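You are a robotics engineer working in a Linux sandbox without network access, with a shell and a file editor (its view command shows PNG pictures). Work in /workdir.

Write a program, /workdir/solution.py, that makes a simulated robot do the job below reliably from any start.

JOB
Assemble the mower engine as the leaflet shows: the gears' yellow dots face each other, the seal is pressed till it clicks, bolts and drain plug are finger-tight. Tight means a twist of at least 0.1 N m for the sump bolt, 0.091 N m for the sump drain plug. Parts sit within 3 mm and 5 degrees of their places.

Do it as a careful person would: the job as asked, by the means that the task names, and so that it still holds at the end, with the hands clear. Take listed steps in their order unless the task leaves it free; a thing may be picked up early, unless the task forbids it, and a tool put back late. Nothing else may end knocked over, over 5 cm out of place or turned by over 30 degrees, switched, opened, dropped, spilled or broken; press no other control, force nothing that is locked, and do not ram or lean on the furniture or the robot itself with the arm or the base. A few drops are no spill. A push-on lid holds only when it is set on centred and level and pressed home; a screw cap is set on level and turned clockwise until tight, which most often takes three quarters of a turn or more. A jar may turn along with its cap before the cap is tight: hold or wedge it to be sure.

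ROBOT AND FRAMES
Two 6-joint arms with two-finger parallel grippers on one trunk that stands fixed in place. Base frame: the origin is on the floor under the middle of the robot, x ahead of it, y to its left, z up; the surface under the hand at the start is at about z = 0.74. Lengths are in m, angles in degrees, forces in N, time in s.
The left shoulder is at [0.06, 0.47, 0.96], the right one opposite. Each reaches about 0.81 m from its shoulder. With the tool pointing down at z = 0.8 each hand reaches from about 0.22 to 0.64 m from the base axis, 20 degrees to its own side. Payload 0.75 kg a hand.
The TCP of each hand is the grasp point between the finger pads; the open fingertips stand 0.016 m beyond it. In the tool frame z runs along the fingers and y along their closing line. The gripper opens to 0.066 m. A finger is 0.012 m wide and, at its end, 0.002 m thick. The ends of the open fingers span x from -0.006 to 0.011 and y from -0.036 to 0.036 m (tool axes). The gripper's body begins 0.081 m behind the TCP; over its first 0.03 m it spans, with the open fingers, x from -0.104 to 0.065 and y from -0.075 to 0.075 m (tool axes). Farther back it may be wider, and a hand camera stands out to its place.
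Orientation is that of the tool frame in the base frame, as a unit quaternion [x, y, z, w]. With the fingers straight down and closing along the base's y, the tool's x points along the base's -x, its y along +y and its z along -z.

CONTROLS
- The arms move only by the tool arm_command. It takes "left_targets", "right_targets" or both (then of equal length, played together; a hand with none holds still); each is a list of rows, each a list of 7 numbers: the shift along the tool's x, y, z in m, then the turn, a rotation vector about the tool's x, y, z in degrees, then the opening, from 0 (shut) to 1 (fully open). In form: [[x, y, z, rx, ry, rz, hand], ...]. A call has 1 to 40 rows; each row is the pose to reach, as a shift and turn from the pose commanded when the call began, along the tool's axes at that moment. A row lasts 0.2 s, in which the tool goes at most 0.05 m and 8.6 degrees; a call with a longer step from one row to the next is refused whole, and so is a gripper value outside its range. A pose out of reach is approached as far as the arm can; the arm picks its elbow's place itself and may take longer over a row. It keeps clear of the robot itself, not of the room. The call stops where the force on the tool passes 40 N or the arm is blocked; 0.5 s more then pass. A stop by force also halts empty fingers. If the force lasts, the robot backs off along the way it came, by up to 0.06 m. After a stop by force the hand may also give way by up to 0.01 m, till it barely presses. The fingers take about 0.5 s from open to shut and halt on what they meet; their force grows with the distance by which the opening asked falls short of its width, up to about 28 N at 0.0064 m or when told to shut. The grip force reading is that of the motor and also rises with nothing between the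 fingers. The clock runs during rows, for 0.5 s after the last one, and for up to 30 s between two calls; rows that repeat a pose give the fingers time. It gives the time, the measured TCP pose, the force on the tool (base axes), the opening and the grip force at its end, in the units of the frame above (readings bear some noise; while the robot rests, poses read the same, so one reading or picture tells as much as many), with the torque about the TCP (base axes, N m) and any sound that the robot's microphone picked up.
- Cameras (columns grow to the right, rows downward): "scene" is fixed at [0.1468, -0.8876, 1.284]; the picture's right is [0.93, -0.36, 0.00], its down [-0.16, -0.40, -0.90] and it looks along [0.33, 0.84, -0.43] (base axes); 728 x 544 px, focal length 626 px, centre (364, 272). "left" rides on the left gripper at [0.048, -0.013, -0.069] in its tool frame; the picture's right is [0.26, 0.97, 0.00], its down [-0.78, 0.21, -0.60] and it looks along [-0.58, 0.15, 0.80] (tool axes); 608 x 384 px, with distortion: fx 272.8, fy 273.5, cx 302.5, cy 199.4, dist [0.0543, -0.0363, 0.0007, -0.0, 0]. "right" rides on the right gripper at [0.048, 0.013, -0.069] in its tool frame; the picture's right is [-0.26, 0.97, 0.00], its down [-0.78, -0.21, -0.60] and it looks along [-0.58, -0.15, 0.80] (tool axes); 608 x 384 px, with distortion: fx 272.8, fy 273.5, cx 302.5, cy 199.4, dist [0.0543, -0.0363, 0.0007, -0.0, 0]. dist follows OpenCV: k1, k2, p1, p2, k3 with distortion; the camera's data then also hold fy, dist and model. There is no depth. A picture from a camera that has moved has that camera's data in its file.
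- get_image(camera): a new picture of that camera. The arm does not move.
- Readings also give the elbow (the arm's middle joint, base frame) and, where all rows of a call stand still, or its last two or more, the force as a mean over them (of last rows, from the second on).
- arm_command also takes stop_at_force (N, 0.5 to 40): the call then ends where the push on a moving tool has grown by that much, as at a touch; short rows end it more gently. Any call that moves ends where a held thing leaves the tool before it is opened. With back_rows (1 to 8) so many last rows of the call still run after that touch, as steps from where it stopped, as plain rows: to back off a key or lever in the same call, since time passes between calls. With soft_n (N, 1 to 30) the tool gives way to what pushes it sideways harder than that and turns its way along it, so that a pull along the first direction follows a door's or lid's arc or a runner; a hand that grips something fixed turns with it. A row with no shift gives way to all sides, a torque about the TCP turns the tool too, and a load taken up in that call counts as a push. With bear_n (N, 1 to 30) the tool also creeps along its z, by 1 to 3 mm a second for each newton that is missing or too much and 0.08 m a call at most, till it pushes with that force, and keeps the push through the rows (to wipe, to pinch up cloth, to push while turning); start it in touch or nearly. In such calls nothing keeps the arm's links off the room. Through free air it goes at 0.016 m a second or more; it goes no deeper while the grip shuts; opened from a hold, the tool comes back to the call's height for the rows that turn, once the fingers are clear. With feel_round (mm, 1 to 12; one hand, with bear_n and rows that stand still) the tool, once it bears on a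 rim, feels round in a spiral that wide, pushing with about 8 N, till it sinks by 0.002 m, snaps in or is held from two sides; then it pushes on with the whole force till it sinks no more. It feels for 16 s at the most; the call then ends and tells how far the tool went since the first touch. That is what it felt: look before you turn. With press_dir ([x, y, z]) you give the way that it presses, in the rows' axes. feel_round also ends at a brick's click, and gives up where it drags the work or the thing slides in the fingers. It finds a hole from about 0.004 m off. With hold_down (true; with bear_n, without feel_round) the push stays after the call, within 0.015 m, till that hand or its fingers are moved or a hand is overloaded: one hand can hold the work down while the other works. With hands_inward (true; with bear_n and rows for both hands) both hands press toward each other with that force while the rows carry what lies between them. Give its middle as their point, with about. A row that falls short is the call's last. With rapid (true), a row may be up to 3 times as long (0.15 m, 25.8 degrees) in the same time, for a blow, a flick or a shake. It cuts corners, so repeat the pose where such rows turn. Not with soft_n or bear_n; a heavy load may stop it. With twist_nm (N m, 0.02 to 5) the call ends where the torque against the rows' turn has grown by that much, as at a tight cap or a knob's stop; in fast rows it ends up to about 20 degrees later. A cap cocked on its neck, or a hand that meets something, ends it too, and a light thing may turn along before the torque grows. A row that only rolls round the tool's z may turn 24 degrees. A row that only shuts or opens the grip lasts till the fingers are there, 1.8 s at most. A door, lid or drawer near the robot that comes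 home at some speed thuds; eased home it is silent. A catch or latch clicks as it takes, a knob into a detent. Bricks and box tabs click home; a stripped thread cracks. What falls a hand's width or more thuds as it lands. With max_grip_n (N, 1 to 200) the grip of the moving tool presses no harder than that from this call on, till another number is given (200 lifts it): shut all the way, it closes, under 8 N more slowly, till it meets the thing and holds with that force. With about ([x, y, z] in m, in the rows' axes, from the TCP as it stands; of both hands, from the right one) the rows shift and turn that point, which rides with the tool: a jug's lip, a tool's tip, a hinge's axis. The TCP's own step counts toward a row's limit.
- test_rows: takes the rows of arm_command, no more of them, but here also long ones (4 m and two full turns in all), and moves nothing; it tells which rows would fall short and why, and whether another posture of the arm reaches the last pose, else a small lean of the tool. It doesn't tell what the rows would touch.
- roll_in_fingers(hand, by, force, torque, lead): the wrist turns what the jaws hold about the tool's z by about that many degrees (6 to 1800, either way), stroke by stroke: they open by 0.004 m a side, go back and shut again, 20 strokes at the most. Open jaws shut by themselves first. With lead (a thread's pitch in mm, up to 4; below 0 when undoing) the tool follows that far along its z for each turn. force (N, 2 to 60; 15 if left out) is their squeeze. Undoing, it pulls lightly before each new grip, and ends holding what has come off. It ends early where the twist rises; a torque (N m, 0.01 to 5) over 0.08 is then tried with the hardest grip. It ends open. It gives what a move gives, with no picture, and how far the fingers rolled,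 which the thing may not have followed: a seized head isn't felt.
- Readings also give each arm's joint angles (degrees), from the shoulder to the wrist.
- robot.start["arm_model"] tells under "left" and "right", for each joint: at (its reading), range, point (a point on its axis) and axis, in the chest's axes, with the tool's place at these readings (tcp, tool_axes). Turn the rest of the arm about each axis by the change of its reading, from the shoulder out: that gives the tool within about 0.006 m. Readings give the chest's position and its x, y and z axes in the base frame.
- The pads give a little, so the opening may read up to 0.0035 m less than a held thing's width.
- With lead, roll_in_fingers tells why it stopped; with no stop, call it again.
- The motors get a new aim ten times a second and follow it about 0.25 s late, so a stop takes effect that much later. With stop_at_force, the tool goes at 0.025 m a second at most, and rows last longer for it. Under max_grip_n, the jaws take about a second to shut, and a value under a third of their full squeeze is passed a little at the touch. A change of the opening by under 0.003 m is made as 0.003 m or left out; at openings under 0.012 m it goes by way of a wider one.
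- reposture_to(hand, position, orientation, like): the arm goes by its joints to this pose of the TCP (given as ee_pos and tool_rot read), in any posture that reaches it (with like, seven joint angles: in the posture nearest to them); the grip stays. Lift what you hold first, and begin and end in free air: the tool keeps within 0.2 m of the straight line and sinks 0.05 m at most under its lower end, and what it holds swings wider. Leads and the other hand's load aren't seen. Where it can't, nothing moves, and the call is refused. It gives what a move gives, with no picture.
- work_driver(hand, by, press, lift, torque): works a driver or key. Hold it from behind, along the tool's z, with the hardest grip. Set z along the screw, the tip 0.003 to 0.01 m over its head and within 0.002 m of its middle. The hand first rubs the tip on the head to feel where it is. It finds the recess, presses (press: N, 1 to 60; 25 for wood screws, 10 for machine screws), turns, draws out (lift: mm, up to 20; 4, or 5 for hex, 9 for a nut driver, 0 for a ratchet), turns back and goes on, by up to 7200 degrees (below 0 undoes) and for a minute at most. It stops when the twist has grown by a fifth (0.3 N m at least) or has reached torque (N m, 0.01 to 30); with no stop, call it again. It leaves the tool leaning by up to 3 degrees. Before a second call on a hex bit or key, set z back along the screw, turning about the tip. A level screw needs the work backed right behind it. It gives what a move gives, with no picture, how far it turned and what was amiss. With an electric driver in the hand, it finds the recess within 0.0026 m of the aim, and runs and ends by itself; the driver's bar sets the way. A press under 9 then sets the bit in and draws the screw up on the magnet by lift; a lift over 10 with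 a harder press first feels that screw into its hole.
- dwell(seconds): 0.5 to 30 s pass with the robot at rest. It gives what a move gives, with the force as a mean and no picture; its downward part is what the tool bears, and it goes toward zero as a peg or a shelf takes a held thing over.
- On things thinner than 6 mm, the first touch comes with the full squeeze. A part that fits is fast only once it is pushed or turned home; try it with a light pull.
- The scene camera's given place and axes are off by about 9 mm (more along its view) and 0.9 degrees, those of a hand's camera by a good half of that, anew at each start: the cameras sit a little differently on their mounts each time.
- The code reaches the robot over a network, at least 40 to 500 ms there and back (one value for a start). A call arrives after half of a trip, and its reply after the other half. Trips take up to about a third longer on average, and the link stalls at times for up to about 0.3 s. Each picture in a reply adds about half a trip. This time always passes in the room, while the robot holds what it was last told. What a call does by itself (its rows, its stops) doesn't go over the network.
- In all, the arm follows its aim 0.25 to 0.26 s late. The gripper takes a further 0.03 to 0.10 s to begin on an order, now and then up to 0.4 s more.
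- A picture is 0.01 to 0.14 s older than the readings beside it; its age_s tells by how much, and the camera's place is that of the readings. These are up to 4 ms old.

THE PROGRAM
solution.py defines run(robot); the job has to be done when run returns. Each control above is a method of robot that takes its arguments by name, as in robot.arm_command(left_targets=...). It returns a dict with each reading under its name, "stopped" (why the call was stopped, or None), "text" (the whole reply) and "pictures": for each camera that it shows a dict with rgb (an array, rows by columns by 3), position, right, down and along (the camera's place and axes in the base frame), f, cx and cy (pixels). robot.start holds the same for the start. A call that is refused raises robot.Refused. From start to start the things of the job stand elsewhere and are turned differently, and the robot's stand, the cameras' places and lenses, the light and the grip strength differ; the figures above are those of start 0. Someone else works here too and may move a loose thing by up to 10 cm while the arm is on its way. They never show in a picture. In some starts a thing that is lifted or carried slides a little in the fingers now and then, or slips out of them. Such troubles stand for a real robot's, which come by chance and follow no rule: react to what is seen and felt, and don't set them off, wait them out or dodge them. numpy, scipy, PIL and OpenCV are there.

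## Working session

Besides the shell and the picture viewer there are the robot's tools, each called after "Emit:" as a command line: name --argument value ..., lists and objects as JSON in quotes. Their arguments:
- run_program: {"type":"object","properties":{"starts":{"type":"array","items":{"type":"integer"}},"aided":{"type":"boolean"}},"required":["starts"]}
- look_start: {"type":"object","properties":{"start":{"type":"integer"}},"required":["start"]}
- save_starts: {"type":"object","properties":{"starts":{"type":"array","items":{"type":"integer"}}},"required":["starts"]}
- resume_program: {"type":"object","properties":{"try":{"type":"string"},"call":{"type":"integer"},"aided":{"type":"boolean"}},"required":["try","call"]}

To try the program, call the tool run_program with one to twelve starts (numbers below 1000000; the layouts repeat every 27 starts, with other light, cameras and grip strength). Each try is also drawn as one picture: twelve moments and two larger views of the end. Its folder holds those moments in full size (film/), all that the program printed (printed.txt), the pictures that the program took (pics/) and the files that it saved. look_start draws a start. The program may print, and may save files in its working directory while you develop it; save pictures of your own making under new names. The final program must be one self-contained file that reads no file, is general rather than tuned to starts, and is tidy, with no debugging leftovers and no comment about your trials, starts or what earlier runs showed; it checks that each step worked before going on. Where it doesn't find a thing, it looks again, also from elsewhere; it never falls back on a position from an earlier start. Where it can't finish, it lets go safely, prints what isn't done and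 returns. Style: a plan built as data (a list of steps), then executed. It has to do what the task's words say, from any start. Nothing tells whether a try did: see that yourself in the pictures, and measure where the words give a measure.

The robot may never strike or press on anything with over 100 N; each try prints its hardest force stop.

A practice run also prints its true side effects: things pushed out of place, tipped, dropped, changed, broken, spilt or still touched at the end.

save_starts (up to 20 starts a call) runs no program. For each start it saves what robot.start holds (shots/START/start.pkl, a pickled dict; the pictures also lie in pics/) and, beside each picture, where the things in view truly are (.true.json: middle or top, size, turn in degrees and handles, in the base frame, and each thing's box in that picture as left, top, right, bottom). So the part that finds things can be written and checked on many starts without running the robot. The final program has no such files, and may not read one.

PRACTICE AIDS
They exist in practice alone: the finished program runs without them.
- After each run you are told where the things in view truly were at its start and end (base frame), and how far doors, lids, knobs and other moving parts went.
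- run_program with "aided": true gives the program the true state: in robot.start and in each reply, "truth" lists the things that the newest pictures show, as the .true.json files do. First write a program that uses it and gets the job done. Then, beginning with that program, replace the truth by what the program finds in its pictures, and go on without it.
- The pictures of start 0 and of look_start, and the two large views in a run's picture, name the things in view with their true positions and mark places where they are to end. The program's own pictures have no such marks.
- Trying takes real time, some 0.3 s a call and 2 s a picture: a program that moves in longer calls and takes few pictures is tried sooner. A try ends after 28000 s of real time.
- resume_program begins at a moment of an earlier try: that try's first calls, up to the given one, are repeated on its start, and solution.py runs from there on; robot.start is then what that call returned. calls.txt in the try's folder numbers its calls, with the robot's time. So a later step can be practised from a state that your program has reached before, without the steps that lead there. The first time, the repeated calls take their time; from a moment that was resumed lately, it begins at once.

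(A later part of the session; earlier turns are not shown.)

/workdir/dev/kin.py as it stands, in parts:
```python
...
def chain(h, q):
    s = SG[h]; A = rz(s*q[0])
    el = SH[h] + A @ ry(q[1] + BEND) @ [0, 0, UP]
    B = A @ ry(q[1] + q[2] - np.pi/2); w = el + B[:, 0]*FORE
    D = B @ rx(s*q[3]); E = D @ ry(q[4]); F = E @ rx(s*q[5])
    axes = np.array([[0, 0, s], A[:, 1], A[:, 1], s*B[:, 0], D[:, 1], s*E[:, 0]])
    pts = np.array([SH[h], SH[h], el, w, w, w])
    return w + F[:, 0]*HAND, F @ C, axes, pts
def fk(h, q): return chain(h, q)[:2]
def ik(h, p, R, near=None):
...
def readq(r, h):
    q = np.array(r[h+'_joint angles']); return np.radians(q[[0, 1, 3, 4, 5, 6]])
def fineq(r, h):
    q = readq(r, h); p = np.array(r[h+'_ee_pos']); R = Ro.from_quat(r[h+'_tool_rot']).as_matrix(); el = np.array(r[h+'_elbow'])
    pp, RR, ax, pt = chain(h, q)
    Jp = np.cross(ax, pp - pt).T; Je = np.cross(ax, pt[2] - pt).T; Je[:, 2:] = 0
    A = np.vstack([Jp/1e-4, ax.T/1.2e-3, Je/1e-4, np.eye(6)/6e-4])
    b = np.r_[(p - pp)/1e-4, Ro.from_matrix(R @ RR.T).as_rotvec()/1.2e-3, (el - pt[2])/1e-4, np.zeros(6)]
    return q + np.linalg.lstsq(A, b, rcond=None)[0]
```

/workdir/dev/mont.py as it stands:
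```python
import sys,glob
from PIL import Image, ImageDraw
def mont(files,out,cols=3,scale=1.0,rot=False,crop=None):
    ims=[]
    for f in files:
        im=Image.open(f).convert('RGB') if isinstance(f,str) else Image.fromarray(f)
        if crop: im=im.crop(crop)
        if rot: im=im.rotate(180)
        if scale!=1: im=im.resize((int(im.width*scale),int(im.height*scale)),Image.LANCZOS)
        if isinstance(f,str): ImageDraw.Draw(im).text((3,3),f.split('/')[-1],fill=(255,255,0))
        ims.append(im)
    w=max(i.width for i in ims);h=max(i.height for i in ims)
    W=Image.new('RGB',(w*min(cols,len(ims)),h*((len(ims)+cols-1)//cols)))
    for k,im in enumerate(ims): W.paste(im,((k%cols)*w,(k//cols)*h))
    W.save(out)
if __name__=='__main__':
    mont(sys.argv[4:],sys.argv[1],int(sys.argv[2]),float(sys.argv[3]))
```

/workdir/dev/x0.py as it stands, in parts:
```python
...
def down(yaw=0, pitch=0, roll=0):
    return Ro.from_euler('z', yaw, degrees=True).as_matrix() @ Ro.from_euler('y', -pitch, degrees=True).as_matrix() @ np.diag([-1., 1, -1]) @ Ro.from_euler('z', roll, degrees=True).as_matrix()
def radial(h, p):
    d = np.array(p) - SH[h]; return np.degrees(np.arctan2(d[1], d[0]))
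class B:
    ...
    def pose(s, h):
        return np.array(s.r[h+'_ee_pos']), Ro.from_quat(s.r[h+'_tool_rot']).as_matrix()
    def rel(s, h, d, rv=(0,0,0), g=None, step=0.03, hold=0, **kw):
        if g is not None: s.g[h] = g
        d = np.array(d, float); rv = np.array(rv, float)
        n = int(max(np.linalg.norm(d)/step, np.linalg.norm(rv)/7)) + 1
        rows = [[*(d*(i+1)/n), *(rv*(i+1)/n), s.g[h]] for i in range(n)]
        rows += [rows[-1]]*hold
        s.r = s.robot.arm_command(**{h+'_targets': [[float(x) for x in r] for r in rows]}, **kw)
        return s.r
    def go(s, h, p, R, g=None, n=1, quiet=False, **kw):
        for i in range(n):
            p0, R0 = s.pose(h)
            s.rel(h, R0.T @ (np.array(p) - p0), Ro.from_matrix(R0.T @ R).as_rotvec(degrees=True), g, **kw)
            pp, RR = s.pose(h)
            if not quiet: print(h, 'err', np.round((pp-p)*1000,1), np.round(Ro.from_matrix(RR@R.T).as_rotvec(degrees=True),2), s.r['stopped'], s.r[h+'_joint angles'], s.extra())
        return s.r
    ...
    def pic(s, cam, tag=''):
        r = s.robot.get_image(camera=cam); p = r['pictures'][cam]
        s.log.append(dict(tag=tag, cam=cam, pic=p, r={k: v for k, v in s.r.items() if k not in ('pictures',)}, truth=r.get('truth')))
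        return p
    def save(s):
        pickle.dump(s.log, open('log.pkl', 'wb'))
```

```bash
cd /workdir; ls -la --time-style=full-iso runs/007_start*/{solution.py,printed.txt,D.pkl}
python3 -c "
import pickle,numpy as np
np.set_printoptions(precision=2,suppress=True,linewidth=200)
D=pickle.load(open('runs/007_start0/D.pkl','rb'))
q0=D[0][1]
for h,qc,q,F,T,t in D[:62]:
    print(h[0],round(t,1),np.degrees(qc-q0)[:2],np.degrees(qc-q),F)
"; python3 -c "import matplotlib" 
```

```text
-rw-r--r-- 1 agent agent 29551 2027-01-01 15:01:39.754561897 +0000 runs/007_start0/D.pkl
-rw-r--r-- 1 agent agent   148 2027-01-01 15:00:54.549511926 +0000 runs/007_start0/printed.txt
-rw-r--r-- 1 agent agent  1263 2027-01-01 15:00:04.672533454 +0000 runs/007_start0/solution.py
-rw-r--r-- 1 agent agent 29551 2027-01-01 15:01:50.423054734 +0000 runs/007_start1/D.pkl
-rw-r--r-- 1 agent agent   148 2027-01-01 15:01:02.017097384 +0000 runs/007_start1/printed.txt
-rw-r--r-- 1 agent agent  1263 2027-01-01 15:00:09.667206027 +0000 runs/007_start1/solution.py
-rw-r--r-- 1 agent agent 29551 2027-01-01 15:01:40.598930228 +0000 runs/007_start2/D.pkl
-rw-r--r-- 1 agent agent   145 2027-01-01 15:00:57.156522891 +0000 runs/007_start2/printed.txt
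-rw-r--r-- 1 agent agent  1263 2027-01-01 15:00:11.187427142 +0000 runs/007_start2/solution.py
l 2.8 [0. 0.] [ 0.05 -1.62  0.15  0.2   0.    0.27] [5.5, -3.0, -0.4]
l 3.6 [0. 0.] [ 0.05 -1.58  0.06  0.11 -0.02  0.2 ] [4.6, -4.7, -0.3]
l 4.5 [0. 0.] [ 0.05 -1.58  0.05  0.12 -0.03  0.2 ] [4.7, -3.8, -0.4]
l 5.4 [ 0.15 -0.15] [ 0.14 -1.58  0.03  0.28  0.16  0.07] [4.5, -3.8, -0.3]
l 6.2 [ 0.3 -0.3] [ 0.   -1.41 -0.26  0.4   0.25 -0.01] [4.8, -2.9, -0.3]
l 7.1 [ 0.45 -0.45] [ 0.06 -1.48 -0.21  0.08  0.04  0.14] [3.7, -3.1, -1.4]
l 7.9 [ 0.3 -0.3] [-0.11 -1.31 -0.36 -0.06 -0.2  -0.01] [1.1, -0.3, -1.1]
l 8.7 [ 0.15 -0.15] [-0.12 -1.06 -0.55 -0.24 -0.09 -0.04] [1.6, -1.7, -0.2]
l 9.6 [0. 0.] [ 0.01 -0.98 -0.64 -0.39 -0.24  0.1 ] [0.7, -1.0, -0.9]
l 10.5 [-0.15  0.15] [-0.15 -0.82 -0.75  0.04 -0.43 -0.07] [-1.4, 1.1, -0.6]
l 11.3 [-0.3  0.3] [-0.24 -0.66 -0.9  -0.11 -0.41 -0.21] [-2.2, 2.1, -0.4]
l 12.2 [-0.45  0.45] [-0.15 -0.49 -0.99 -0.26 -0.41 -0.15] [-2.7, 2.5, -1.0]
l 13.1 [-0.6  0.6] [-0.17 -0.32 -0.95  0.08 -0.3  -0.1 ] [-3.4, 2.6, 0.0]
l 14.0 [-0.75  0.75] [-0.01 -0.41 -0.68 -0.07 -0.29  0.13] [-3.3, 1.7, 0.0]
l 14.8 [-0.9  0.9] [ 0.13 -0.39 -0.63 -0.23 -0.45  0.28] [-3.6, 3.9, -1.3]
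l 15.7 [-1.05  1.05] [-0.   -0.5  -0.5  -0.03 -0.64  0.06] [-3.8, 3.1, -0.7]
l 16.5 [-1.2  1.2] [-0.1  -0.46 -0.48 -0.2  -0.69 -0.08] [-3.9, 2.4, -0.3]
l 17.5 [-1.35  1.35] [-0.15 -0.47 -0.42  0.11 -0.24 -0.06] [-0.9, 1.4, -0.2]
l 18.4 [-1.35  1.35] [-0.08 -0.47 -0.4   0.02 -0.22  0.06] [-2.2, 1.1, -0.3]
l 19.2 [-1.35  1.35] [-0.08 -0.47 -0.4   0.02 -0.22  0.06] [-2.1, 1.6, -0.4]
l 20.1 [-1.2  1.2] [ 0.07 -0.62 -0.26  0.18 -0.07  0.21] [1.2, -1.7, 0.5]
l 21.1 [-1.05  1.05] [ 0.24 -0.79 -0.12  0.14 -0.2   0.35] [1.3, -1.1, 0.7]
l 22.0 [-0.9  0.9] [ 0.07 -0.88 -0.06  0.3  -0.07  0.2 ] [1.8, -1.1, 0.5]
l 22.8 [-0.75  0.75] [ 0.18 -1.05  0.08  0.32 -0.29  0.35] [-0.3, -0.1, -0.8]
l 23.6 [-0.6  0.6] [ 0.22 -1.19  0.13  0.18 -0.15  0.29] [2.9, -2.0, 0.4]
l 24.5 [-0.45  0.45] [ 0.31 -1.36  0.11  0.12  0.06  0.37] [3.5, -3.0, -0.4]
l 25.3 [-0.3  0.3] [ 0.32 -1.47  0.24  0.25  0.14  0.41] [3.6, -3.0, -0.8]
l 26.3 [-0.15  0.15] [ 0.22 -1.47 -0.09  0.03  0.27  0.25] [3.8, -2.2, -0.6]
l 27.1 [0. 0.] [ 0.1  -1.6   0.07  0.24  0.02  0.18] [3.5, -2.4, -0.9]
l 28.1 [ 0.15 -0.15] [ 0.15 -1.72  0.12  0.36  0.01  0.23] [3.1, -3.2, -1.1]
l 29.1 [ 0.3 -0.3] [ 0.2  -1.67 -0.09 -0.01  0.16  0.22] [5.0, -4.5, -0.3]
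l 30.0 [ 0.45 -0.45] [ 0.22 -1.65 -0.03  0.16  0.32  0.23] [4.3, -3.1, -1.1]
l 30.8 [-1.55  1.55] [-0.25 -0.55 -0.77 -0.15 -0.47 -0.34] [-2.8, 2.3, 0.1]
l 31.7 [-1.55  1.55] [-0.22 -0.55 -0.72 -0.16  0.02 -0.04] [-1.9, 0.7, 0.5]
l 32.5 [-1.55  1.55] [-0.23 -0.55 -0.71 -0.15  0.04 -0.04] [-1.6, 1.1, -0.4]
l 33.6 [ 2.45 -2.45] [ 0.2  -1.74  0.04  0.45  0.41  0.35] [4.5, -3.1, -0.8]
l 34.4 [ 0.45 -0.45] [ 0.03 -0.31 -0.69 -0.25 -0.62 -0.05] [-2.6, 2.8, -0.1]
l 45.1 [ 0.45 -0.45] [-0.03 -0.42 -0.52 -0.22 -0.23 -0.06] [-1.1, 1.2, 0.6]
l 46.3 [0.69 0.86] [ 0.2  -0.4  -0.91  0.6  -0.58 -0.26] [-4.3, 4.3, -1.5]
l 47.6 [ 7.   -6.72] [ 0.36 -1.35  0.21 -0.4  -0.06  0.18] [4.2, -4.2, 0.2]
l 48.8 [-2.96 -1.41] [ 0.25  0.16 -1.55  0.31 -0.43  0.17] [-3.6, 2.6, -1.0]
l 50.3 [-5.48 -8.78] [ 0.01 -1.43  0.14 -0.28  0.14  0.56] [5.4, -2.9, 0.7]
l 51.9 [ 9.68 -2.3 ] [-0.01 -0.73 -0.63 -0.08 -0.23 -0.14] [-2.7, 3.4, -0.6]
l 53.2 [  0.77 -10.83] [-0.16 -1.69 -0.08  0.27  0.25 -0.29] [3.3, -3.4, -0.6]
l 54.8 [-8.76 -5.05] [-0.16  0.11 -1.1  -0.21 -0.12 -0.25] [-4.3, 3.0, -2.1]
l 56.3 [ 2.31 -8.81] [-0.09 -1.97  0.24  0.33 -0.2  -0.34] [3.7, -4.0, 0.4]
l 57.5 [-6.59 -0.98] [-0.08 -0.5  -0.29  0.29 -0.71 -0.27] [-2.9, 2.0, -1.0]
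l 58.8 [ -5.72 -11.31] [ 0.15 -1.56  0.14  0.13 -0.05 -0.4 ] [3.0, -2.6, 0.1]
l 59.8 [ -4.07 -12.35] [ 0.12 -1.45 -0.51  0.03 -0.76 -0.5 ] [0.5, 1.0, -1.8]
l 61.1 [-5.25 -3.5 ] [-0.23  0.35 -0.5   0.32 -0.42  0.13] [0.4, -0.5, 2.4]
l 62.5 [ 8.34 -6.53] [-0.24 -1.02 -1.5   0.04  0.44 -0.49] [-0.1, 0.7, -3.4]
l 64.0 [ 6.99 -0.05] [-0.35 -0.23 -0.22  0.18 -0.26 -0.29] [-1.9, 1.3, 0.0]
l 65.2 [  7.08 -11.57] [-0.06 -1.42  0.19 -0.28 -0.65  0.29] [4.2, -3.9, 2.0]
l 66.2 [ 4.28 -9.95] [-0.13 -0.21 -0.81 -0.25 -0.79  0.28] [-3.0, 3.1, -1.4]
l 67.7 [-7.43 -3.59] [-0.3   0.16 -0.63  0.33  0.44 -0.21] [-0.5, -0.3, 1.3]
l 69.2 [ 7.8 -3.6] [ 0.03 -0.34  0.55 -0.14 -0.73 -0.22] [1.5, 0.0, 2.7]
l 70.6 [10.37 -9.04] [ 0.44 -1.65 -0.61 -0.67 -0.67  0.65] [1.5, -0.4, -1.7]
l 71.6 [  4.41 -10.65] [-0.33 -1.33 -0.46  0.37  0.68 -0.42] [3.8, -3.8, 0.8]
l 73.2 [ 2.18 -0.69] [-0.25 -0.45  0.07 -0.07 -0.09 -0.54] [0.9, -0.3, 3.0]
l 74.8 [-7.36 -9.6 ] [-0.09 -2.04 -0.45 -0.07 -0.48  0.2 ] [0.9, -0.5, -2.4]
l 76.8 [ 9.88 -1.6 ] [ 0.05 -0.1  -0.09  0.54 -0.01  0.14] [1.3, -0.3, 1.4]
l 78.7 [ 4.24 -5.45] [-0.32 -1.09 -1.73  0.5  -0.09 -0.66] [0.0, -1.0, -2.1]Traceback (most recent call last):
  File "<string>", line 1, in <module>
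    import matplotlib
ModuleNotFoundError: No module named 'matplotlib'
```

```bash
cd /workdir
cat > solution.py <<'EOF'
import sys; sys.path.insert(0,'/workdir/dev')
from x0 import *
import kin
def run(robot):
    b = B(robot); rng=np.random.default_rng(2)
    b.go('right',[0.3,-0.5,1.05],down(0,0),quiet=True)
    for h in ('left','right'):
        k=0; last=b.pose(h)[0]; lr=0
        while k<44:
            p=np.array([rng.uniform(0.28,0.62),rng.uniform(0.0,0.42)*(1 if h=='left' else -1),rng.uniform(0.92,0.98)])
            roll=np.clip(lr+rng.uniform(-50,50),-110,110)
            R=down(radial(h,p)+rng.uniform(-20,20),rng.uniform(-15,25),roll)
            q=kin.ik(h,p,R)
            if q is None or q[2]<np.radians(28) or q[4]<0.4 or q[4]>2 or np.linalg.norm(p-last)>0.22: continue
            last=p; lr=roll
            b.go(h,p,R,quiet=True,hold=2); b.pic(h); k+=1
            if k%11==0:
                for d in ([0,0,.004],[0,0,.008],[0,0,-.008],[0,0,-.008],[0,.002,0],[0,.002,0],[0,.002,0],[0,-.002,0],[0,-.002,0],[0,-.002,0],[0,-.002,0]):
                    b.rel(h,d,hold=2); b.pic(h,'small')
        b.go(h,[0.3,0.5*(1 if h=='left' else -1),1.05],down(0,0),quiet=True)
        for g in (0.75,0.5,0.25,0):
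            b.rel(h,[0,0,0],g=g,hold=3); b.pic(h,'grip')
    b.pic('scene')
    b.save()
EOF
```

```text
(no output)
```

Emit:
run_program --starts '[0,3,13]' --aided true

```text
start 0: the program ran to its end; ended at 381 s after 372 calls; force stops 0; side effects: none; picture: runs/008_start0/film.png
truly, at the start (base frame, m): timing gear middle [0.321, -0.13, 0.747], turned 56.0 degrees; camshaft middle [0.602, -0.079, 0.778], turned 105.0 degrees; governor gear middle [0.34, -0.286, 0.749], turned 101.0 degrees; governor sleeve middle [0.498, -0.42, 0.749], turned 20.0 degrees; thrust washer middle [0.413, -0.202, 0.741], turned 61.0 degrees; ball bearing middle [0.447, -0.086, 0.746], turned 23.0 degrees; dowel pin middle [0.307, -0.367, 0.75], turned 51.0 degrees; dowel pin middle [0.368, -0.218, 0.75], turned 77.0 degrees; sump gasket middle [0.4, 0.309, 0.755], turned -119.0 degrees; sump cover middle [0.642, 0.371, 0.76], turned 68.0 degrees; drive pulley middle [0.741, -0.351, 0.751], turned -69.0 degrees; oil seal middle [0.436, -0.171, 0.744], turned 70.0 degrees; sump drain plug middle [0.39, -0.393, 0.75], turned 127.0 degrees; sump bolt middle [0.679, -0.244, 0.746], turned -24.0 degrees; sump bolt middle [0.322, -0.012, 0.746], turned -134.0 degrees; sump bolt middle [0.65, -0.324, 0.747], turned 106.0 degrees
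truly, at the end (base frame, m): timing gear middle [0.321, -0.13, 0.747], turned 56.0 degrees; camshaft middle [0.602, -0.079, 0.778], turned 105.0 degrees; governor gear middle [0.34, -0.286, 0.749], turned 101.0 degrees; governor sleeve middle [0.498, -0.42, 0.749], turned 20.0 degrees; thrust washer middle [0.413, -0.202, 0.741], turned 61.0 degrees; ball bearing middle [0.447, -0.086, 0.746], turned 23.0 degrees; dowel pin middle [0.307, -0.367, 0.75], turned 51.0 degrees; dowel pin middle [0.368, -0.218, 0.75], turned 77.0 degrees; sump gasket middle [0.4, 0.309, 0.755], turned -119.0 degrees; sump cover middle [0.642, 0.371, 0.76], turned 68.0 degrees; drive pulley middle [0.741, -0.351, 0.751], turned -69.0 degrees; oil seal middle [0.436, -0.171, 0.744], turned 70.0 degrees; sump drain plug middle [0.39, -0.393, 0.75], turned 127.0 degrees; sump bolt middle [0.679, -0.244, 0.746], turned -24.0 degrees; sump bolt middle [0.322, -0.012, 0.746], turned -134.0 degrees; sump bolt middle [0.65, -0.324, 0.747], turned 106.0 degrees

start 3: the program ran to its end; ended at 415 s after 372 calls; force stops 0; side effects: none; picture: runs/008_start3/film.png
truly, at the start (base frame, m): timing gear middle [0.431, -0.2, 0.747], turned -153.0 degrees; camshaft middle [0.643, -0.378, 0.778], turned 62.0 degrees; governor gear middle [0.609, -0.122, 0.749], turned 91.0 degrees; governor sleeve middle [0.516, -0.434, 0.749], turned 118.0 degrees; thrust washer middle [0.43, -0.125, 0.741], turned -10.0 degrees; ball bearing middle [0.534, 0.173, 0.746], turned -38.0 degrees; dowel pin middle [0.559, -0.444, 0.75], turned 126.0 degrees; dowel pin middle [0.401, -0.267, 0.75], turned -92.0 degrees; sump gasket middle [0.377, 0.305, 0.755], turned -84.0 degrees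; sump cover middle [0.664, 0.33, 0.76], turned -114.0 degrees; drive pulley middle [0.327, -0.439, 0.751], turned 175.0 degrees; oil seal middle [0.317, -0.353, 0.744], turned -114.0 degrees; sump drain plug middle [0.337, -0.234, 0.75], turned 18.0 degrees; sump bolt middle [0.427, -0.329, 0.746], turned -43.0 degrees; sump bolt middle [0.452, 0.155, 0.746], turned -86.0 degrees; sump bolt middle [0.357, -0.162, 0.747], turned -169.0 degrees
truly, at the end (base frame, m): timing gear middle [0.431, -0.2, 0.747], turned -153.0 degrees; camshaft middle [0.643, -0.378, 0.778], turned 62.0 degrees; governor gear middle [0.609, -0.122, 0.749], turned 91.0 degrees; governor sleeve middle [0.516, -0.434, 0.749], turned 118.0 degrees; thrust washer middle [0.43, -0.125, 0.741], turned -10.0 degrees; ball bearing middle [0.534, 0.173, 0.746], turned -38.0 degrees; dowel pin middle [0.559, -0.444, 0.75], turned 126.0 degrees; dowel pin middle [0.401, -0.267, 0.75], turned -92.0 degrees; sump gasket middle [0.377, 0.305, 0.755], turned -84.0 degrees; sump cover middle [0.664, 0.33, 0.76], turned -114.0 degrees; drive pulley middle [0.327, -0.439, 0.751], turned 175.0 degrees; oil seal middle [0.317, -0.353, 0.744], turned -114.0 degrees; sump drain plug middle [0.337, -0.234, 0.75], turned 18.0 degrees; sump bolt middle [0.427, -0.329, 0.746], turned -43.0 degrees; sump bolt middle [0.452, 0.155, 0.746], turned -86.0 degrees; sump bolt middle [0.357, -0.162, 0.747], turned -169.0 degrees

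start 13: the program ran to its end; ended at 406 s after 372 calls; force stops 0; side effects: none; picture: runs/008_start13/film.png
truly, at the start (base frame, m): timing gear middle [0.356, -0.068, 0.747], turned -91.0 degrees; camshaft middle [0.636, -0.264, 0.778], turned 152.0 degrees; governor gear middle [0.46, -0.356, 0.749], turned 14.0 degrees; governor sleeve middle [0.325, -0.381, 0.749], turned 155.0 degrees; thrust washer middle [0.378, -0.148, 0.741], turned -40.0 degrees; ball bearing middle [0.589, 0.002, 0.746], turned 58.0 degrees; dowel pin middle [0.305, 0.178, 0.75], turned -106.0 degrees; dowel pin middle [0.306, -0.012, 0.75], turned 57.0 degrees; sump gasket middle [0.393, 0.336, 0.755], turned -74.0 degrees; sump cover middle [0.645, 0.458, 0.76], turned 118.0 degrees; drive pulley middle [0.348, -0.319, 0.751], turned 129.0 degrees; oil seal middle [0.308, -0.239, 0.744], turned -111.0 degrees; sump drain plug middle [0.31, -0.124, 0.75], turned -112.0 degrees; sump bolt middle [0.446, -0.021, 0.746], turned -175.0 degrees; sump bolt middle [0.323, 0.081, 0.746], turned -143.0 degrees; sump bolt middle [0.465, -0.182, 0.747], turned -123.0 degrees
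truly, at the end (base frame, m): timing gear middle [0.356, -0.068, 0.747], turned -91.0 degrees; camshaft middle [0.636, -0.264, 0.778], turned 152.0 degrees; governor gear middle [0.46, -0.356, 0.749], turned 14.0 degrees; governor sleeve middle [0.325, -0.381, 0.749], turned 155.0 degrees; thrust washer middle [0.378, -0.148, 0.741], turned -40.0 degrees; ball bearing middle [0.589, 0.002, 0.746], turned 58.0 degrees; dowel pin middle [0.305, 0.178, 0.75], turned -106.0 degrees; dowel pin middle [0.306, -0.012, 0.75], turned 57.0 degrees; sump gasket middle [0.393, 0.336, 0.755], turned -74.0 degrees; sump cover middle [0.645, 0.458, 0.76], turned 118.0 degrees; drive pulley middle [0.348, -0.319, 0.751], turned 129.0 degrees; oil seal middle [0.308, -0.239, 0.744], turned -111.0 degrees; sump drain plug middle [0.31, -0.124, 0.75], turned -112.0 degrees; sump bolt middle [0.446, -0.021, 0.746], turned -175.0 degrees; sump bolt middle [0.323, 0.081, 0.746], turned -143.0 degrees; sump bolt middle [0.465, -0.182, 0.747], turned -123.0 degrees
```

```bash
cd /workdir; ls -la --time-style=full-iso runs/008_start*/{printed.txt,log.pkl}; df -h /workdir | tail -1
cat > dev/cam.py <<'EOF'
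import numpy as np, cv2
from scipy.spatial.transform import Rotation as Ro
TZ = 0.74
class View:
    def __init__(s, pic):
        s.rgb = pic['rgb']; s.p = np.array(pic['position'], float)
        U, _, Vt = np.linalg.svd(np.c_[pic['right'], pic['down'], pic['along']]); s.R = U @ Vt
        s.K = np.array([[pic['f'], 0, pic['cx']], [0, pic.get('fy', pic['f']), pic['cy']], [0, 0, 1.]])
        s.dist = np.array(pic.get('dist', np.zeros(5)), float); s.p0, s.R0 = s.p.copy(), s.R.copy()
    def pix(s, Xc):
        z = np.maximum(Xc[..., 2], 1e-4); x = np.clip(Xc[..., 0]/z, -3, 3); y = np.clip(Xc[..., 1]/z, -3, 3)
        k1, k2, p1, p2, _ = s.dist; r2 = np.minimum(x*x + y*y, 2.2); k = 1 + r2*(k1 + k2*r2)
        return np.stack([s.K[0, 0]*(x*k + 2*p1*x*y + p2*(r2 + 2*x*x)) + s.K[0, 2], s.K[1, 1]*(y*k + p1*(r2 + 2*y*y) + 2*p2*x*y) + s.K[1, 2]], -1)
    def proj(s, X): return s.pix((np.asarray(X) - s.p) @ s.R)
    def rays(s, uv):
        n = cv2.undistortPointsIter(np.asarray(uv, float).reshape(-1, 1, 2), s.K, s.dist, None, None, (3, 20, 1e-9)).reshape(-1, 2)
        return np.c_[n, np.ones(len(n))]
    def ground(s, uv, z=TZ):
        d = s.rays(uv) @ s.R.T
        return s.p + d*((z - s.p[2])/d[:, 2])[:, None]
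    def ortho(s, x0, y0, nx, ny, res, z=TZ, img=None):
        X = np.empty((nx, ny, 3), np.float32); X[..., 0] = (x0 - np.arange(nx)*res)[:, None]; X[..., 1] = (y0 - np.arange(ny)*res)[None]; X[..., 2] = z
        uv = s.proj(X).astype(np.float32)
        return cv2.remap(s.rgb if img is None else img, uv[..., 0], uv[..., 1], cv2.INTER_LINEAR), uv
EOF
cat > dev/ba0.py <<'EOF'
import sys; sys.path.insert(0,'/workdir/dev')
from cam import *
import pickle, scipy.sparse as sp, scipy.sparse.linalg as sl, time
def fingermask(views):
    g=np.array([cv2.cvtColor(v.rgb,cv2.COLOR_RGB2GRAY) for v in views],np.float32)
    ch=np.array([v.rgb[...,0].astype(np.float32)-v.rgb[...,2] for v in views])
    m=(np.percentile(ch,80,axis=0)>14).astype(np.uint8)
    return cv2.erode(m,np.ones((9,9)))
def feats(v,mask):
    res=0.0008
    x0,y0=v.p[0]+0.35,v.p[1]+0.35; n=int(0.7/res)
    o,uv=v.ortho(x0,y0,n,n,res)
    m=cv2.remap(mask,uv[...,0],uv[...,1],cv2.INTER_NEAREST); m=cv2.erode(m,np.ones((7,7)))
    of=o.astype(np.float32)+4; wood=cv2.blur(((of[...,0]>1.12*of[...,1])&(of[...,1]>1.0*of[...,2])).astype(np.float32),(9,9))>0.7
    g=np.log(cv2.cvtColor(o,cv2.COLOR_RGB2GRAY).astype(np.float32)+8); mf=m.astype(np.float32)
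    g=g-cv2.GaussianBlur(g*mf,(0,0),12)/(cv2.GaussianBlur(mf,(0,0),12)+1e-3)
    g=np.clip(128+g*350,0,255).astype(np.uint8)
    sift=cv2.SIFT_create(1500,contrastThreshold=0.015,edgeThreshold=8)
    kp=sift.detect(g,(m*wood).astype(np.uint8))
    seen=set();k2=[]
    for k in kp:
        if k.pt not in seen: seen.add(k.pt);k.angle=0;k2.append(k)
    if len(k2)<5: return None
    kp,d=sift.compute(g,k2)
    P=np.array([k.pt for k in kp])-0.25; X=np.c_[x0-P[:,1]*res,y0-P[:,0]*res,np.full(len(P),TZ)]
    c=(X-v.p)@v.R
    return X,c/c[:,2:],d
def match(F,i,j):
    a,b=F[i],F[j]
    if a is None or b is None: return None
    D=(a[2]**2).sum(1)[:,None]+(b[2]**2).sum(1)[None]-2*a[2]@b[2].T
    D[(np.abs(a[0][:,None,0]-b[0][None,:,0])>0.06)|(np.abs(a[0][:,None,1]-b[0][None,:,1])>0.06)]=1e9
    k=D.argmin(1);d1=D[np.arange(len(k)),k];D[np.arange(len(k)),k]=1e9;d2=D.min(1)
    ok=np.where((d1<0.6*d2)&(d1<1e8))[0]
    if len(ok)<15: return None
    H,inl=cv2.findHomography(a[0][ok,:2]*1e3,b[0][k[ok],:2]*1e3,cv2.RANSAC,1.2)
    if H is None or inl.sum()<15: return None
    ok=ok[inl[:,0]>0]
    if len(ok)>60: ok=np.random.choice(ok,60,replace=False)
    return a[1][ok],b[1][k[ok]]
def gj(v,r):
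    d=r@v.R.T; t=(TZ-v.p[2])/d[:,2]; X=v.p+d*t[:,None]
    A=np.zeros((len(r),2,3));A[:,0,0]=A[:,1,1]=1;A[:,:,2]=-d[:,:2]/d[:,2:]
    e=d*t[:,None];S=np.zeros((len(r),3,3));S[:,0,1]=e[:,2];S[:,0,2]=-e[:,1];S[:,1,0]=-e[:,2];S[:,1,2]=e[:,0];S[:,2,0]=e[:,1];S[:,2,1]=-e[:,0]
    return X[:,:2],np.concatenate([A,A@S],2),np.linalg.norm(e,axis=1)**1.5/np.sqrt(v.p[2]-TZ)/273
def ba(V,M,it=12):
    n=len(V)
    for k in range(it):
        H=np.zeros((6*n,6*n));g=np.zeros(6*n);rs=[]
        for (i,j),(a,b) in M.items():
            Xa,Ja,sa=gj(V[i],a);Xb,Jb,sb=gj(V[j],b);s=np.hypot(sa,sb)*0.3;r=(Xa-Xb)/s[:,None]
            e=np.linalg.norm(r,axis=1);rs.append(e);w=1/np.sqrt(1+(e/(2 if k>3 else 20))**2)
            J=np.concatenate([Ja,-Jb],2)
            # residual scales with the cameras' heights
            J[:,:,2]-=(Xa-Xb)*(sa**2/(sa**2+sb**2)/(V[i].p[2]-TZ))[:,None];J[:,:,8]-=(Xa-Xb)*(sb**2/(sa**2+sb**2)/(V[j].p[2]-TZ))[:,None]
            J=(J*(w/s)[:,None,None]).reshape(-1,12);r=(r*w[:,None]).ravel()
            ix=np.r_[6*i:6*i+6,6*j:6*j+6];H[np.ix_(ix,ix)]+=J.T@J;g[ix]+=J.T@r
        for i,v in enumerate(V):
            w=np.r_[[1/0.03**2]*3,[1/0.1**2]*3];r=np.r_[v.p-v.p0,Ro.from_matrix(v.R@v.R0.T).as_rotvec()]
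            H[6*i:6*i+6,6*i:6*i+6]+=np.diag(w);g[6*i:6*i+6]+=w*r
        dx=-np.linalg.solve(H,g).reshape(-1,6)
        for v,d in zip(V,dx): v.p=v.p+d[:3];v.R=Ro.from_rotvec(d[3:]).as_matrix()@v.R
    print('median res (px)',np.median(np.concatenate(rs))*0.3)
if __name__=='__main__':
    L=[e for e in pickle.load(open(sys.argv[1]+'/log.pkl','rb')) if e['cam']!='scene' and e['tag']!='grip']
    V=[View(e['pic']) for e in L];t=time.time()
    mk={h:fingermask([v for v,e in zip(V,L) if e['cam']==h and e['tag']=='']) for h in ('left','right')}
    F=[feats(v,mk[e['cam']]) for v,e in zip(V,L)];print(time.time()-t,np.median([len(f[0]) for f in F if f]))
    M={}
    for i in range(len(V)):
        for j in range(i):
            if (L[i]['tag']=='small' or L[j]['tag']=='small') and (i-j>12 and (i+j)%4): continue
            if F[i] and F[j] and np.linalg.norm(np.median(F[i][0],0)-np.median(F[j][0],0))<0.22:
                m=match(F,i,j)
                if m: M[i,j]=m
    print(len(M),time.time()-t);ba(V,M)
    cnt=np.zeros(len(V))
    for (i,j),m in M.items(): cnt[i]+=len(m[0]);cnt[j]+=len(m[0])
    pickle.dump(([(v.p,v.R) for v in V],cnt,mk,M),open(sys.argv[1]+'/ba.pkl','wb'))
    acc=np.zeros((900,1300,3));ws=np.zeros((900,1300))
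    for v,e,c in zip(V,L,cnt):
        if c<100 or e['tag']: continue
        o,uv=v.ortho(0.95,0.65,900,1300,0.001);m=cv2.remap(mk[e['cam']],uv[...,0],uv[...,1],cv2.INTER_NEAREST)
        xx,yy=np.meshgrid(0.95-np.arange(900)*.001,0.65-np.arange(1300)*.001,indexing='ij')
        w=m/((xx-v.p[0])**2+(yy-v.p[1])**2+0.01)**4;acc+=o*w[...,None];ws+=w
    cv2.imwrite(sys.argv[1]+'/mosaic.png',(acc/(ws[...,None]+1e-9))[...,::-1].astype(np.uint8))
EOF
export OMP_NUM_THREADS=1 OPENBLAS_NUM_THREADS=1; (python3 dev/ba0.py runs/008_start3 &  python3 dev/ba0.py runs/008_start0; wait; python3 dev/ba0.py runs/008_start13)
```

```text
-rw-r--r-- 1 agent agent 131381501 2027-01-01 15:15:45.526970621 +0000 runs/008_start0/log.pkl
-rw-r--r-- 1 agent agent         0 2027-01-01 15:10:04.051393877 +0000 runs/008_start0/printed.txt
-rw-r--r-- 1 agent agent 131381371 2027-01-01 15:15:59.818971304 +0000 runs/008_start13/log.pkl
-rw-r--r-- 1 agent agent         0 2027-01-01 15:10:09.523359241 +0000 runs/008_start13/printed.txt
-rw-r--r-- 1 agent agent 131382156 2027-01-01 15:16:04.954971550 +0000 runs/008_start3/log.pkl
-rw-r--r-- 1 agent agent         0 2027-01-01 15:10:09.535371919 +0000 runs/008_start3/printed.txt
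/dev/vda        252G  2.1G   80G   3% /
63.28615403175354 886.0
3244 86.54653334617615
median res (px) 0.17953984868184372
70.16345882415771 903.5
3473 91.49735832214355
median res (px) 0.1975648275238205
48.66352725028992 977.0
3476 71.40248441696167
median res (px) 0.14644455554544172
```

View /workdir/runs/008_start0/mosaic.png

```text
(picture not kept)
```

```bash
cd /workdir
cat > dev/fit0.py <<'EOF'
import sys; sys.path.insert(0,'/workdir/dev')
from cam import *; import kin, pickle
from scipy.optimize import least_squares
np.set_printoptions(precision=2,suppress=True,linewidth=200)
def load(run):
    L=[e for e in pickle.load(open(run+'/log.pkl','rb')) if e['cam']!='scene' and e['tag']!='grip']
    P,cnt,mk,M=pickle.load(open(run+'/ba.pkl','rb'));out=[]
    for h in ('left','right'):
        E=[(e,p,c) for e,p,c in zip(L,P,cnt) if e['cam']==h];ms=[];Rs=[]
        for e,_,_ in E:
            v=View(e['pic']);R=Ro.from_quat(e['r'][h+'_tool_rot']).as_matrix();ms.append(R.T@(v.p-e['r'][h+'_ee_pos']));Rs.append(R.T@v.R)
        m=np.median(ms,0);Rm=Ro.from_matrix(Rs).mean().as_matrix()
        print(h,m*1e3,Rm.round(4).tolist(),np.std(ms,0)*1e3)
        for e,p,c in E:
            v=View(e['pic']);R=v.R@Rm.T;q=kin.ik(h,v.p-R@m,R);q0=kin.readq(e['r'],h)
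            out.append(dict(h=h,q=q,q0=q0,p=p[0],R=p[1],c=c,tag=e['tag'],m=m,Rm=Rm,F=e['r'][h+'_contact_force'],T=e['r'][h+'_wrist_torque']))
    return out
if __name__=='__main__':
    for s in (0,3,13):
        pickle.dump(load(f'runs/008_start{s}'),open(f'runs/008_start{s}/obs.pkl','wb'))
EOF
python3 dev/fit0.py
cat > dev/fit1.py <<'EOF'
from fit0 import *
def torque(h,q):
    p,R,ax,pt=kin.chain(h,q)
    ms=[(0.8,(pt[1]+pt[2])/2,2),(0.6,(pt[2]+pt[3])/2,3),(0.7,p-R[:,2]*0.12-R[:,0]*0.01,6)]
    t=np.zeros(6)
    for m,c,n in ms: t[:n]+=np.einsum('ij,ij->i',ax,np.cross(c-pt,[0,0,-9.81*m]))[:n]
    return t
for s in (0,3,13):
    O=pickle.load(open(f'/workdir/runs/008_start{s}/obs.pkl','rb'))
    for h in ('left','right'):
        o=[x for x in O if x['h']==h]
        for i,x in enumerate(o): x['t']=torque(h,x['q']); x['dir']=np.sign(x['q']-o[i-1]['q'])
        o=[x for x in o if x['c']>300 and x['tag']=='']
        def res(a,mode):
            G=kin.rz(a[2]);r=[]
            for x in o:
                q=x['q']+a[4:10]
                if mode>=1:q=q+a[16:22]*x['t']
                if mode>=2:q=q+a[22:28]*x['dir']
                if mode>=3:q=q+a[28:34]*np.sin(x['q'])+a[34:40]*np.cos(x['q'])
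                p,R=kin.fk(h,q);p=p+R@(x['m']+a[10:13]);R=R@Ro.from_rotvec(a[13:16]).as_matrix()@x['Rm']
                c=np.array([0.45,0,TZ]);pm=c+G@(x['p']-c)*(1+a[3])+[a[0],a[1],0]
                r.append(np.r_[(p-pm)*1e3,Ro.from_matrix(R@(G@x['R']).T).as_rotvec(degrees=True)*4])
            return np.r_[np.ravel(r),a*3]
        for mode in (0,1,2,3):
            a=least_squares(res,np.zeros(40),args=(mode,),loss='soft_l1').x;r=res(a,mode)[:-40].reshape(-1,6)/[1,1,1,4,4,4]
            print(s,h,mode,len(o),'rms',r.std(0),'off',np.degrees(a[4:10]),'mount',a[10:13]*1e3,np.degrees(a[13:16]),'sc',round(a[3],4))
            if mode==2: print('     flex',np.degrees(a[16:22]),'dir',np.degrees(a[22:28]))
EOF
cd dev; python3 fit1.py
```

```text
left [ 47.14 -12.59 -70.51] [[0.2558, -0.7762, -0.5762], [0.9667, 0.2051, 0.1528], [-0.0004, -0.5962, 0.8029]] [0.35 0.54 0.17]
right [ 48.42  12.12 -70.46] [[-0.2563, -0.7757, -0.5768], [0.9666, -0.2059, -0.1526], [-0.0004, -0.5966, 0.8025]] [0.57 0.55 0.18]
left [ 47.89 -12.46 -70.23] [[0.2569, -0.7756, -0.5766], [0.9664, 0.2063, 0.1531], [0.0002, -0.5966, 0.8025]] [0.3  0.27 0.18]
right [ 47.41  12.1  -69.96] [[-0.255, -0.776, -0.5769], [0.9669, -0.2047, -0.1522], [0.0, -0.5967, 0.8025]] [0.48 0.43 0.22]
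left [ 48.26 -13.24 -70.47] [[0.2557, -0.7758, -0.5769], [0.9668, 0.2052, 0.1525], [0.0, -0.5967, 0.8025]] [0.44 0.51 0.18]
right [ 46.99  12.95 -70.41] [[-0.2563, -0.7757, -0.5767], [0.9666, -0.2055, -0.1531], [0.0002, -0.5967, 0.8025]] [0.5  0.6  0.19]
0 left 0 44 rms [0.2  0.17 0.2  0.03 0.04 0.04] off [-0.28 -0.1   0.14  3.62 -2.5   0.97] mount [-3.   -3.71  0.08] [ 0.46 -0.31 -0.96] sc 0.0017
0 left 1 44 rms [0.2  0.17 0.18 0.03 0.03 0.04] off [-0.28 -0.02 -0.11  3.62 -2.51  0.97] mount [-3.   -3.71 -0.07] [ 0.46 -0.31 -0.96] sc 0.0016
0 left 2 44 rms [0.2  0.16 0.18 0.03 0.03 0.04] off [-0.31  0.03 -0.21  3.62 -2.51  0.97] mount [-3.01 -3.7  -0.04] [ 0.46 -0.31 -0.96] sc 0.0015
     flex [-0.   -0.02  0.12  0.07 -0.16 -0.98] dir [-0.01  0.01  0.01  0.01  0.    0.  ]
0 left 3 44 rms [0.15 0.17 0.15 0.03 0.03 0.03] off [-0.3  -0.22 -0.67  2.05 -2.35  1.  ] mount [-3.08 -3.75  0.07] [ 0.47 -0.32 -0.99] sc 0.0017
0 right 0 44 rms [0.25 0.21 0.5  0.05 0.05 0.04] off [-0.67 -0.03  0.01  1.73  0.7   0.86] mount [-3.62  3.16  0.89] [ 0.16 -0.66  0.85] sc 0.0013
0 right 1 44 rms [0.23 0.19 0.47 0.05 0.05 0.04] off [-0.68  0.19 -0.65  1.73  0.64  0.86] mount [-3.63  3.17  0.51] [ 0.16 -0.65  0.85] sc 0.0009
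0 right 2 44 rms [0.23 0.19 0.47 0.05 0.05 0.04] off [-0.67  0.2  -0.66  1.73  0.65  0.86] mount [-3.64  3.17  0.53] [ 0.16 -0.65  0.85] sc 0.0009
     flex [-0.   -0.03  0.24 -0.17 -0.31  1.23] dir [-0.    0.    0.01 -0.   -0.    0.  ]
0 right 3 44 rms [0.22 0.19 0.45 0.04 0.05 0.04] off [-0.56  0.73 -1.28  3.12  0.47  0.85] mount [-3.69  3.15  0.66] [ 0.17 -0.67  0.84] sc 0.0008
3 left 0 44 rms [0.22 0.25 0.31 0.12 0.08 0.03] off [ 0.25 -0.08  0.47 -2.18  0.84  0.79] mount [ 3.65 -0.24 -6.42] [ 0.26  0.32 -0.8 ] sc 0.0035
3 left 1 44 rms [0.21 0.24 0.29 0.12 0.08 0.03] off [ 0.2  -0.14  0.32 -2.17  0.84  0.8 ] mount [ 3.64 -0.25 -6.39] [ 0.26  0.33 -0.8 ] sc 0.0034
3 left 2 44 rms [0.21 0.24 0.29 0.12 0.08 0.03] off [ 0.22 -0.15  0.3  -2.18  0.86  0.8 ] mount [ 3.63 -0.26 -6.37] [ 0.26  0.32 -0.8 ] sc 0.0034
     flex [-0.    0.01  0.06 -0.06 -0.25 -0.98] dir [-0.01 -0.    0.01 -0.   -0.01 -0.01]
3 left 3 44 rms [0.18 0.23 0.23 0.12 0.07 0.03] off [ 0.43 -0.47 -0.3   0.25  1.09  0.8 ] mount [ 3.62 -0.33 -6.3 ] [ 0.26  0.33 -0.8 ] sc 0.0044
3 right 0 44 rms [0.19 0.25 0.27 0.09 0.05 0.03] off [-0.17  0.06  0.24 -1.32  0.71 -1.42] mount [ 5.91 -0.13  1.11] [ 0.64 -0.27 -1.41] sc 0.0036
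3 right 1 44 rms [0.18 0.25 0.26 0.09 0.04 0.04] off [-0.19  0.12 -0.09 -1.32  0.68 -1.42] mount [ 5.95 -0.11  0.87] [ 0.63 -0.24 -1.41] sc 0.0034
3 right 2 44 rms [0.18 0.25 0.26 0.09 0.04 0.04] off [-0.21  0.11 -0.08 -1.32  0.68 -1.42] mount [ 5.95 -0.11  0.86] [ 0.63 -0.25 -1.41] sc 0.0035
     flex [ 0.   -0.01  0.12 -0.52 -0.38  0.17] dir [ 0.   -0.    0.    0.   -0.    0.01]
3 right 3 44 rms [0.17 0.22 0.25 0.09 0.04 0.04] off [ 0.07  0.3  -0.63 -2.26  1.03 -1.42] mount [ 5.97 -0.13  0.94] [ 0.63 -0.27 -1.42] sc 0.0046
13 left 0 44 rms [0.24 0.24 0.35 0.06 0.04 0.04] off [-0.74  0.12  0.    0.56 -3.16 -1.4 ] mount [ 3.41 -0.4   0.15] [0.38 0.05 1.4 ] sc 0.0071
13 left 1 44 rms [0.24 0.25 0.34 0.05 0.04 0.03] off [-0.77  0.16 -0.39  0.57 -3.18 -1.4 ] mount [ 3.41 -0.38  0.11] [0.37 0.06 1.4 ] sc 0.0068
13 left 2 44 rms [0.24 0.25 0.33 0.05 0.04 0.04] off [-0.79  0.17 -0.44  0.57 -3.16 -1.41] mount [ 3.41 -0.38  0.13] [0.38 0.06 1.4 ] sc 0.0069
     flex [-0.   -0.01  0.15 -0.3  -0.25 -0.88] dir [-0.    0.01  0.01 -0.   -0.01  0.01]
13 left 3 44 rms [0.23 0.22 0.31 0.05 0.04 0.03] off [-0.66  0.44 -0.92 -2.42 -3.14 -1.4 ] mount [ 3.38 -0.35  0.18] [0.37 0.04 1.4 ] sc 0.0079
13 right 0 44 rms [0.34 0.28 0.77 0.09 0.11 0.07] off [ 1.07 -0.21  0.02  5.69  0.21 -0.53] mount [8.89 0.98 0.05] [-0.25  0.21 -0.52] sc 0.008
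13 right 1 44 rms [0.3  0.24 0.74 0.09 0.11 0.08] off [ 1.12  0.07 -0.84  5.69  0.13 -0.53] mount [ 8.87  1.   -0.36] [-0.25  0.23 -0.53] sc 0.0074
13 right 2 44 rms [0.31 0.23 0.73 0.09 0.11 0.08] off [ 1.23  0.07 -0.85  5.69  0.14 -0.53] mount [ 8.85  1.01 -0.32] [-0.25  0.22 -0.53] sc 0.0074
     flex [-0.   -0.04  0.3  -0.19 -0.24  1.57] dir [ 0.    0.01  0.02  0.01  0.01 -0.01]
13 right 3 44 rms [0.3  0.21 0.7  0.09 0.11 0.08] off [ 1.11  0.85 -1.13  9.66  0.02 -0.52] mount [ 8.77  1.01 -0.44] [-0.24  0.15 -0.52] sc 0.0083
```

```bash
cd /workdir
python3 -c "
import sys; sys.path.insert(0,'dev')
from mont import *; import pickle,numpy as np
L=pickle.load(open('runs/008_start3/log.pkl','rb'))
G=[e for e in L if e['tag']=='grip']
print([(e['cam'],e['r'][e['cam']+'_gripper_width'],e['r'][e['cam']+'_finger_force']) for e in G])
ims=[L[5]]+G[:4:1][1::2]+[L[100]]+G[4:][1::2]
mont([(255*(e['pic']['rgb']/255)**0.55).astype(np.uint8) for e in ims],'v/a.png',3,1)
import kin
np.set_printoptions(precision=2,suppress=True)
for s in (0,3,13):
  L=pickle.load(open(f'runs/008_start{s}/log.pkl','rb'))
  for e in L:
    if e['tag']=='grip':
      h=e['cam'];R=kin.fk(h,kin.fineq(e['r'],h))[1];print(s,h,R.T@(e['pic']['position']-e['r'][h+'_ee_pos'])*1e3,end=';')
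  print()
"
```

```text
[('left', 0.0499, 0.1), ('left', 0.0331, 0.1), ('left', 0.0171, 0.0), ('left', 0.0, 26.1), ('right', 0.0499, 0.1), ('right', 0.0331, 0.0), ('right', 0.0171, 0.0), ('right', 0.0, 25.4)]
0 left [ 47.61 -12.16 -70.46];0 left [ 47.57 -12.24 -70.46];0 left [ 47.48 -12.29 -70.49];0 left [ 47.43 -12.07 -70.4 ];0 right [ 47.6   11.7  -70.41];0 right [ 47.53  11.66 -70.46];0 right [ 47.7   11.6  -70.45];0 right [ 47.74  11.63 -70.38];
3 left [ 48.19 -12.5  -70.15];3 left [ 48.29 -12.3  -69.75];3 left [ 48.32 -12.32 -69.84];3 left [ 48.37 -12.33 -70.02];3 right [ 46.97  12.77 -69.95];3 right [ 47.17  12.85 -70.16];3 right [ 47.1   12.84 -70.16];3 right [ 47.33  12.96 -70.12];
13 left [ 48.1  -13.16 -70.44];13 left [ 47.96 -13.66 -70.75];13 left [ 48.34 -13.49 -70.84];13 left [ 48.31 -13.48 -70.86];13 right [ 48.2   13.52 -70.45];13 right [ 48.21  13.57 -70.43];13 right [ 48.02  13.77 -70.23];13 right [ 48.2   13.47 -70.39];
```

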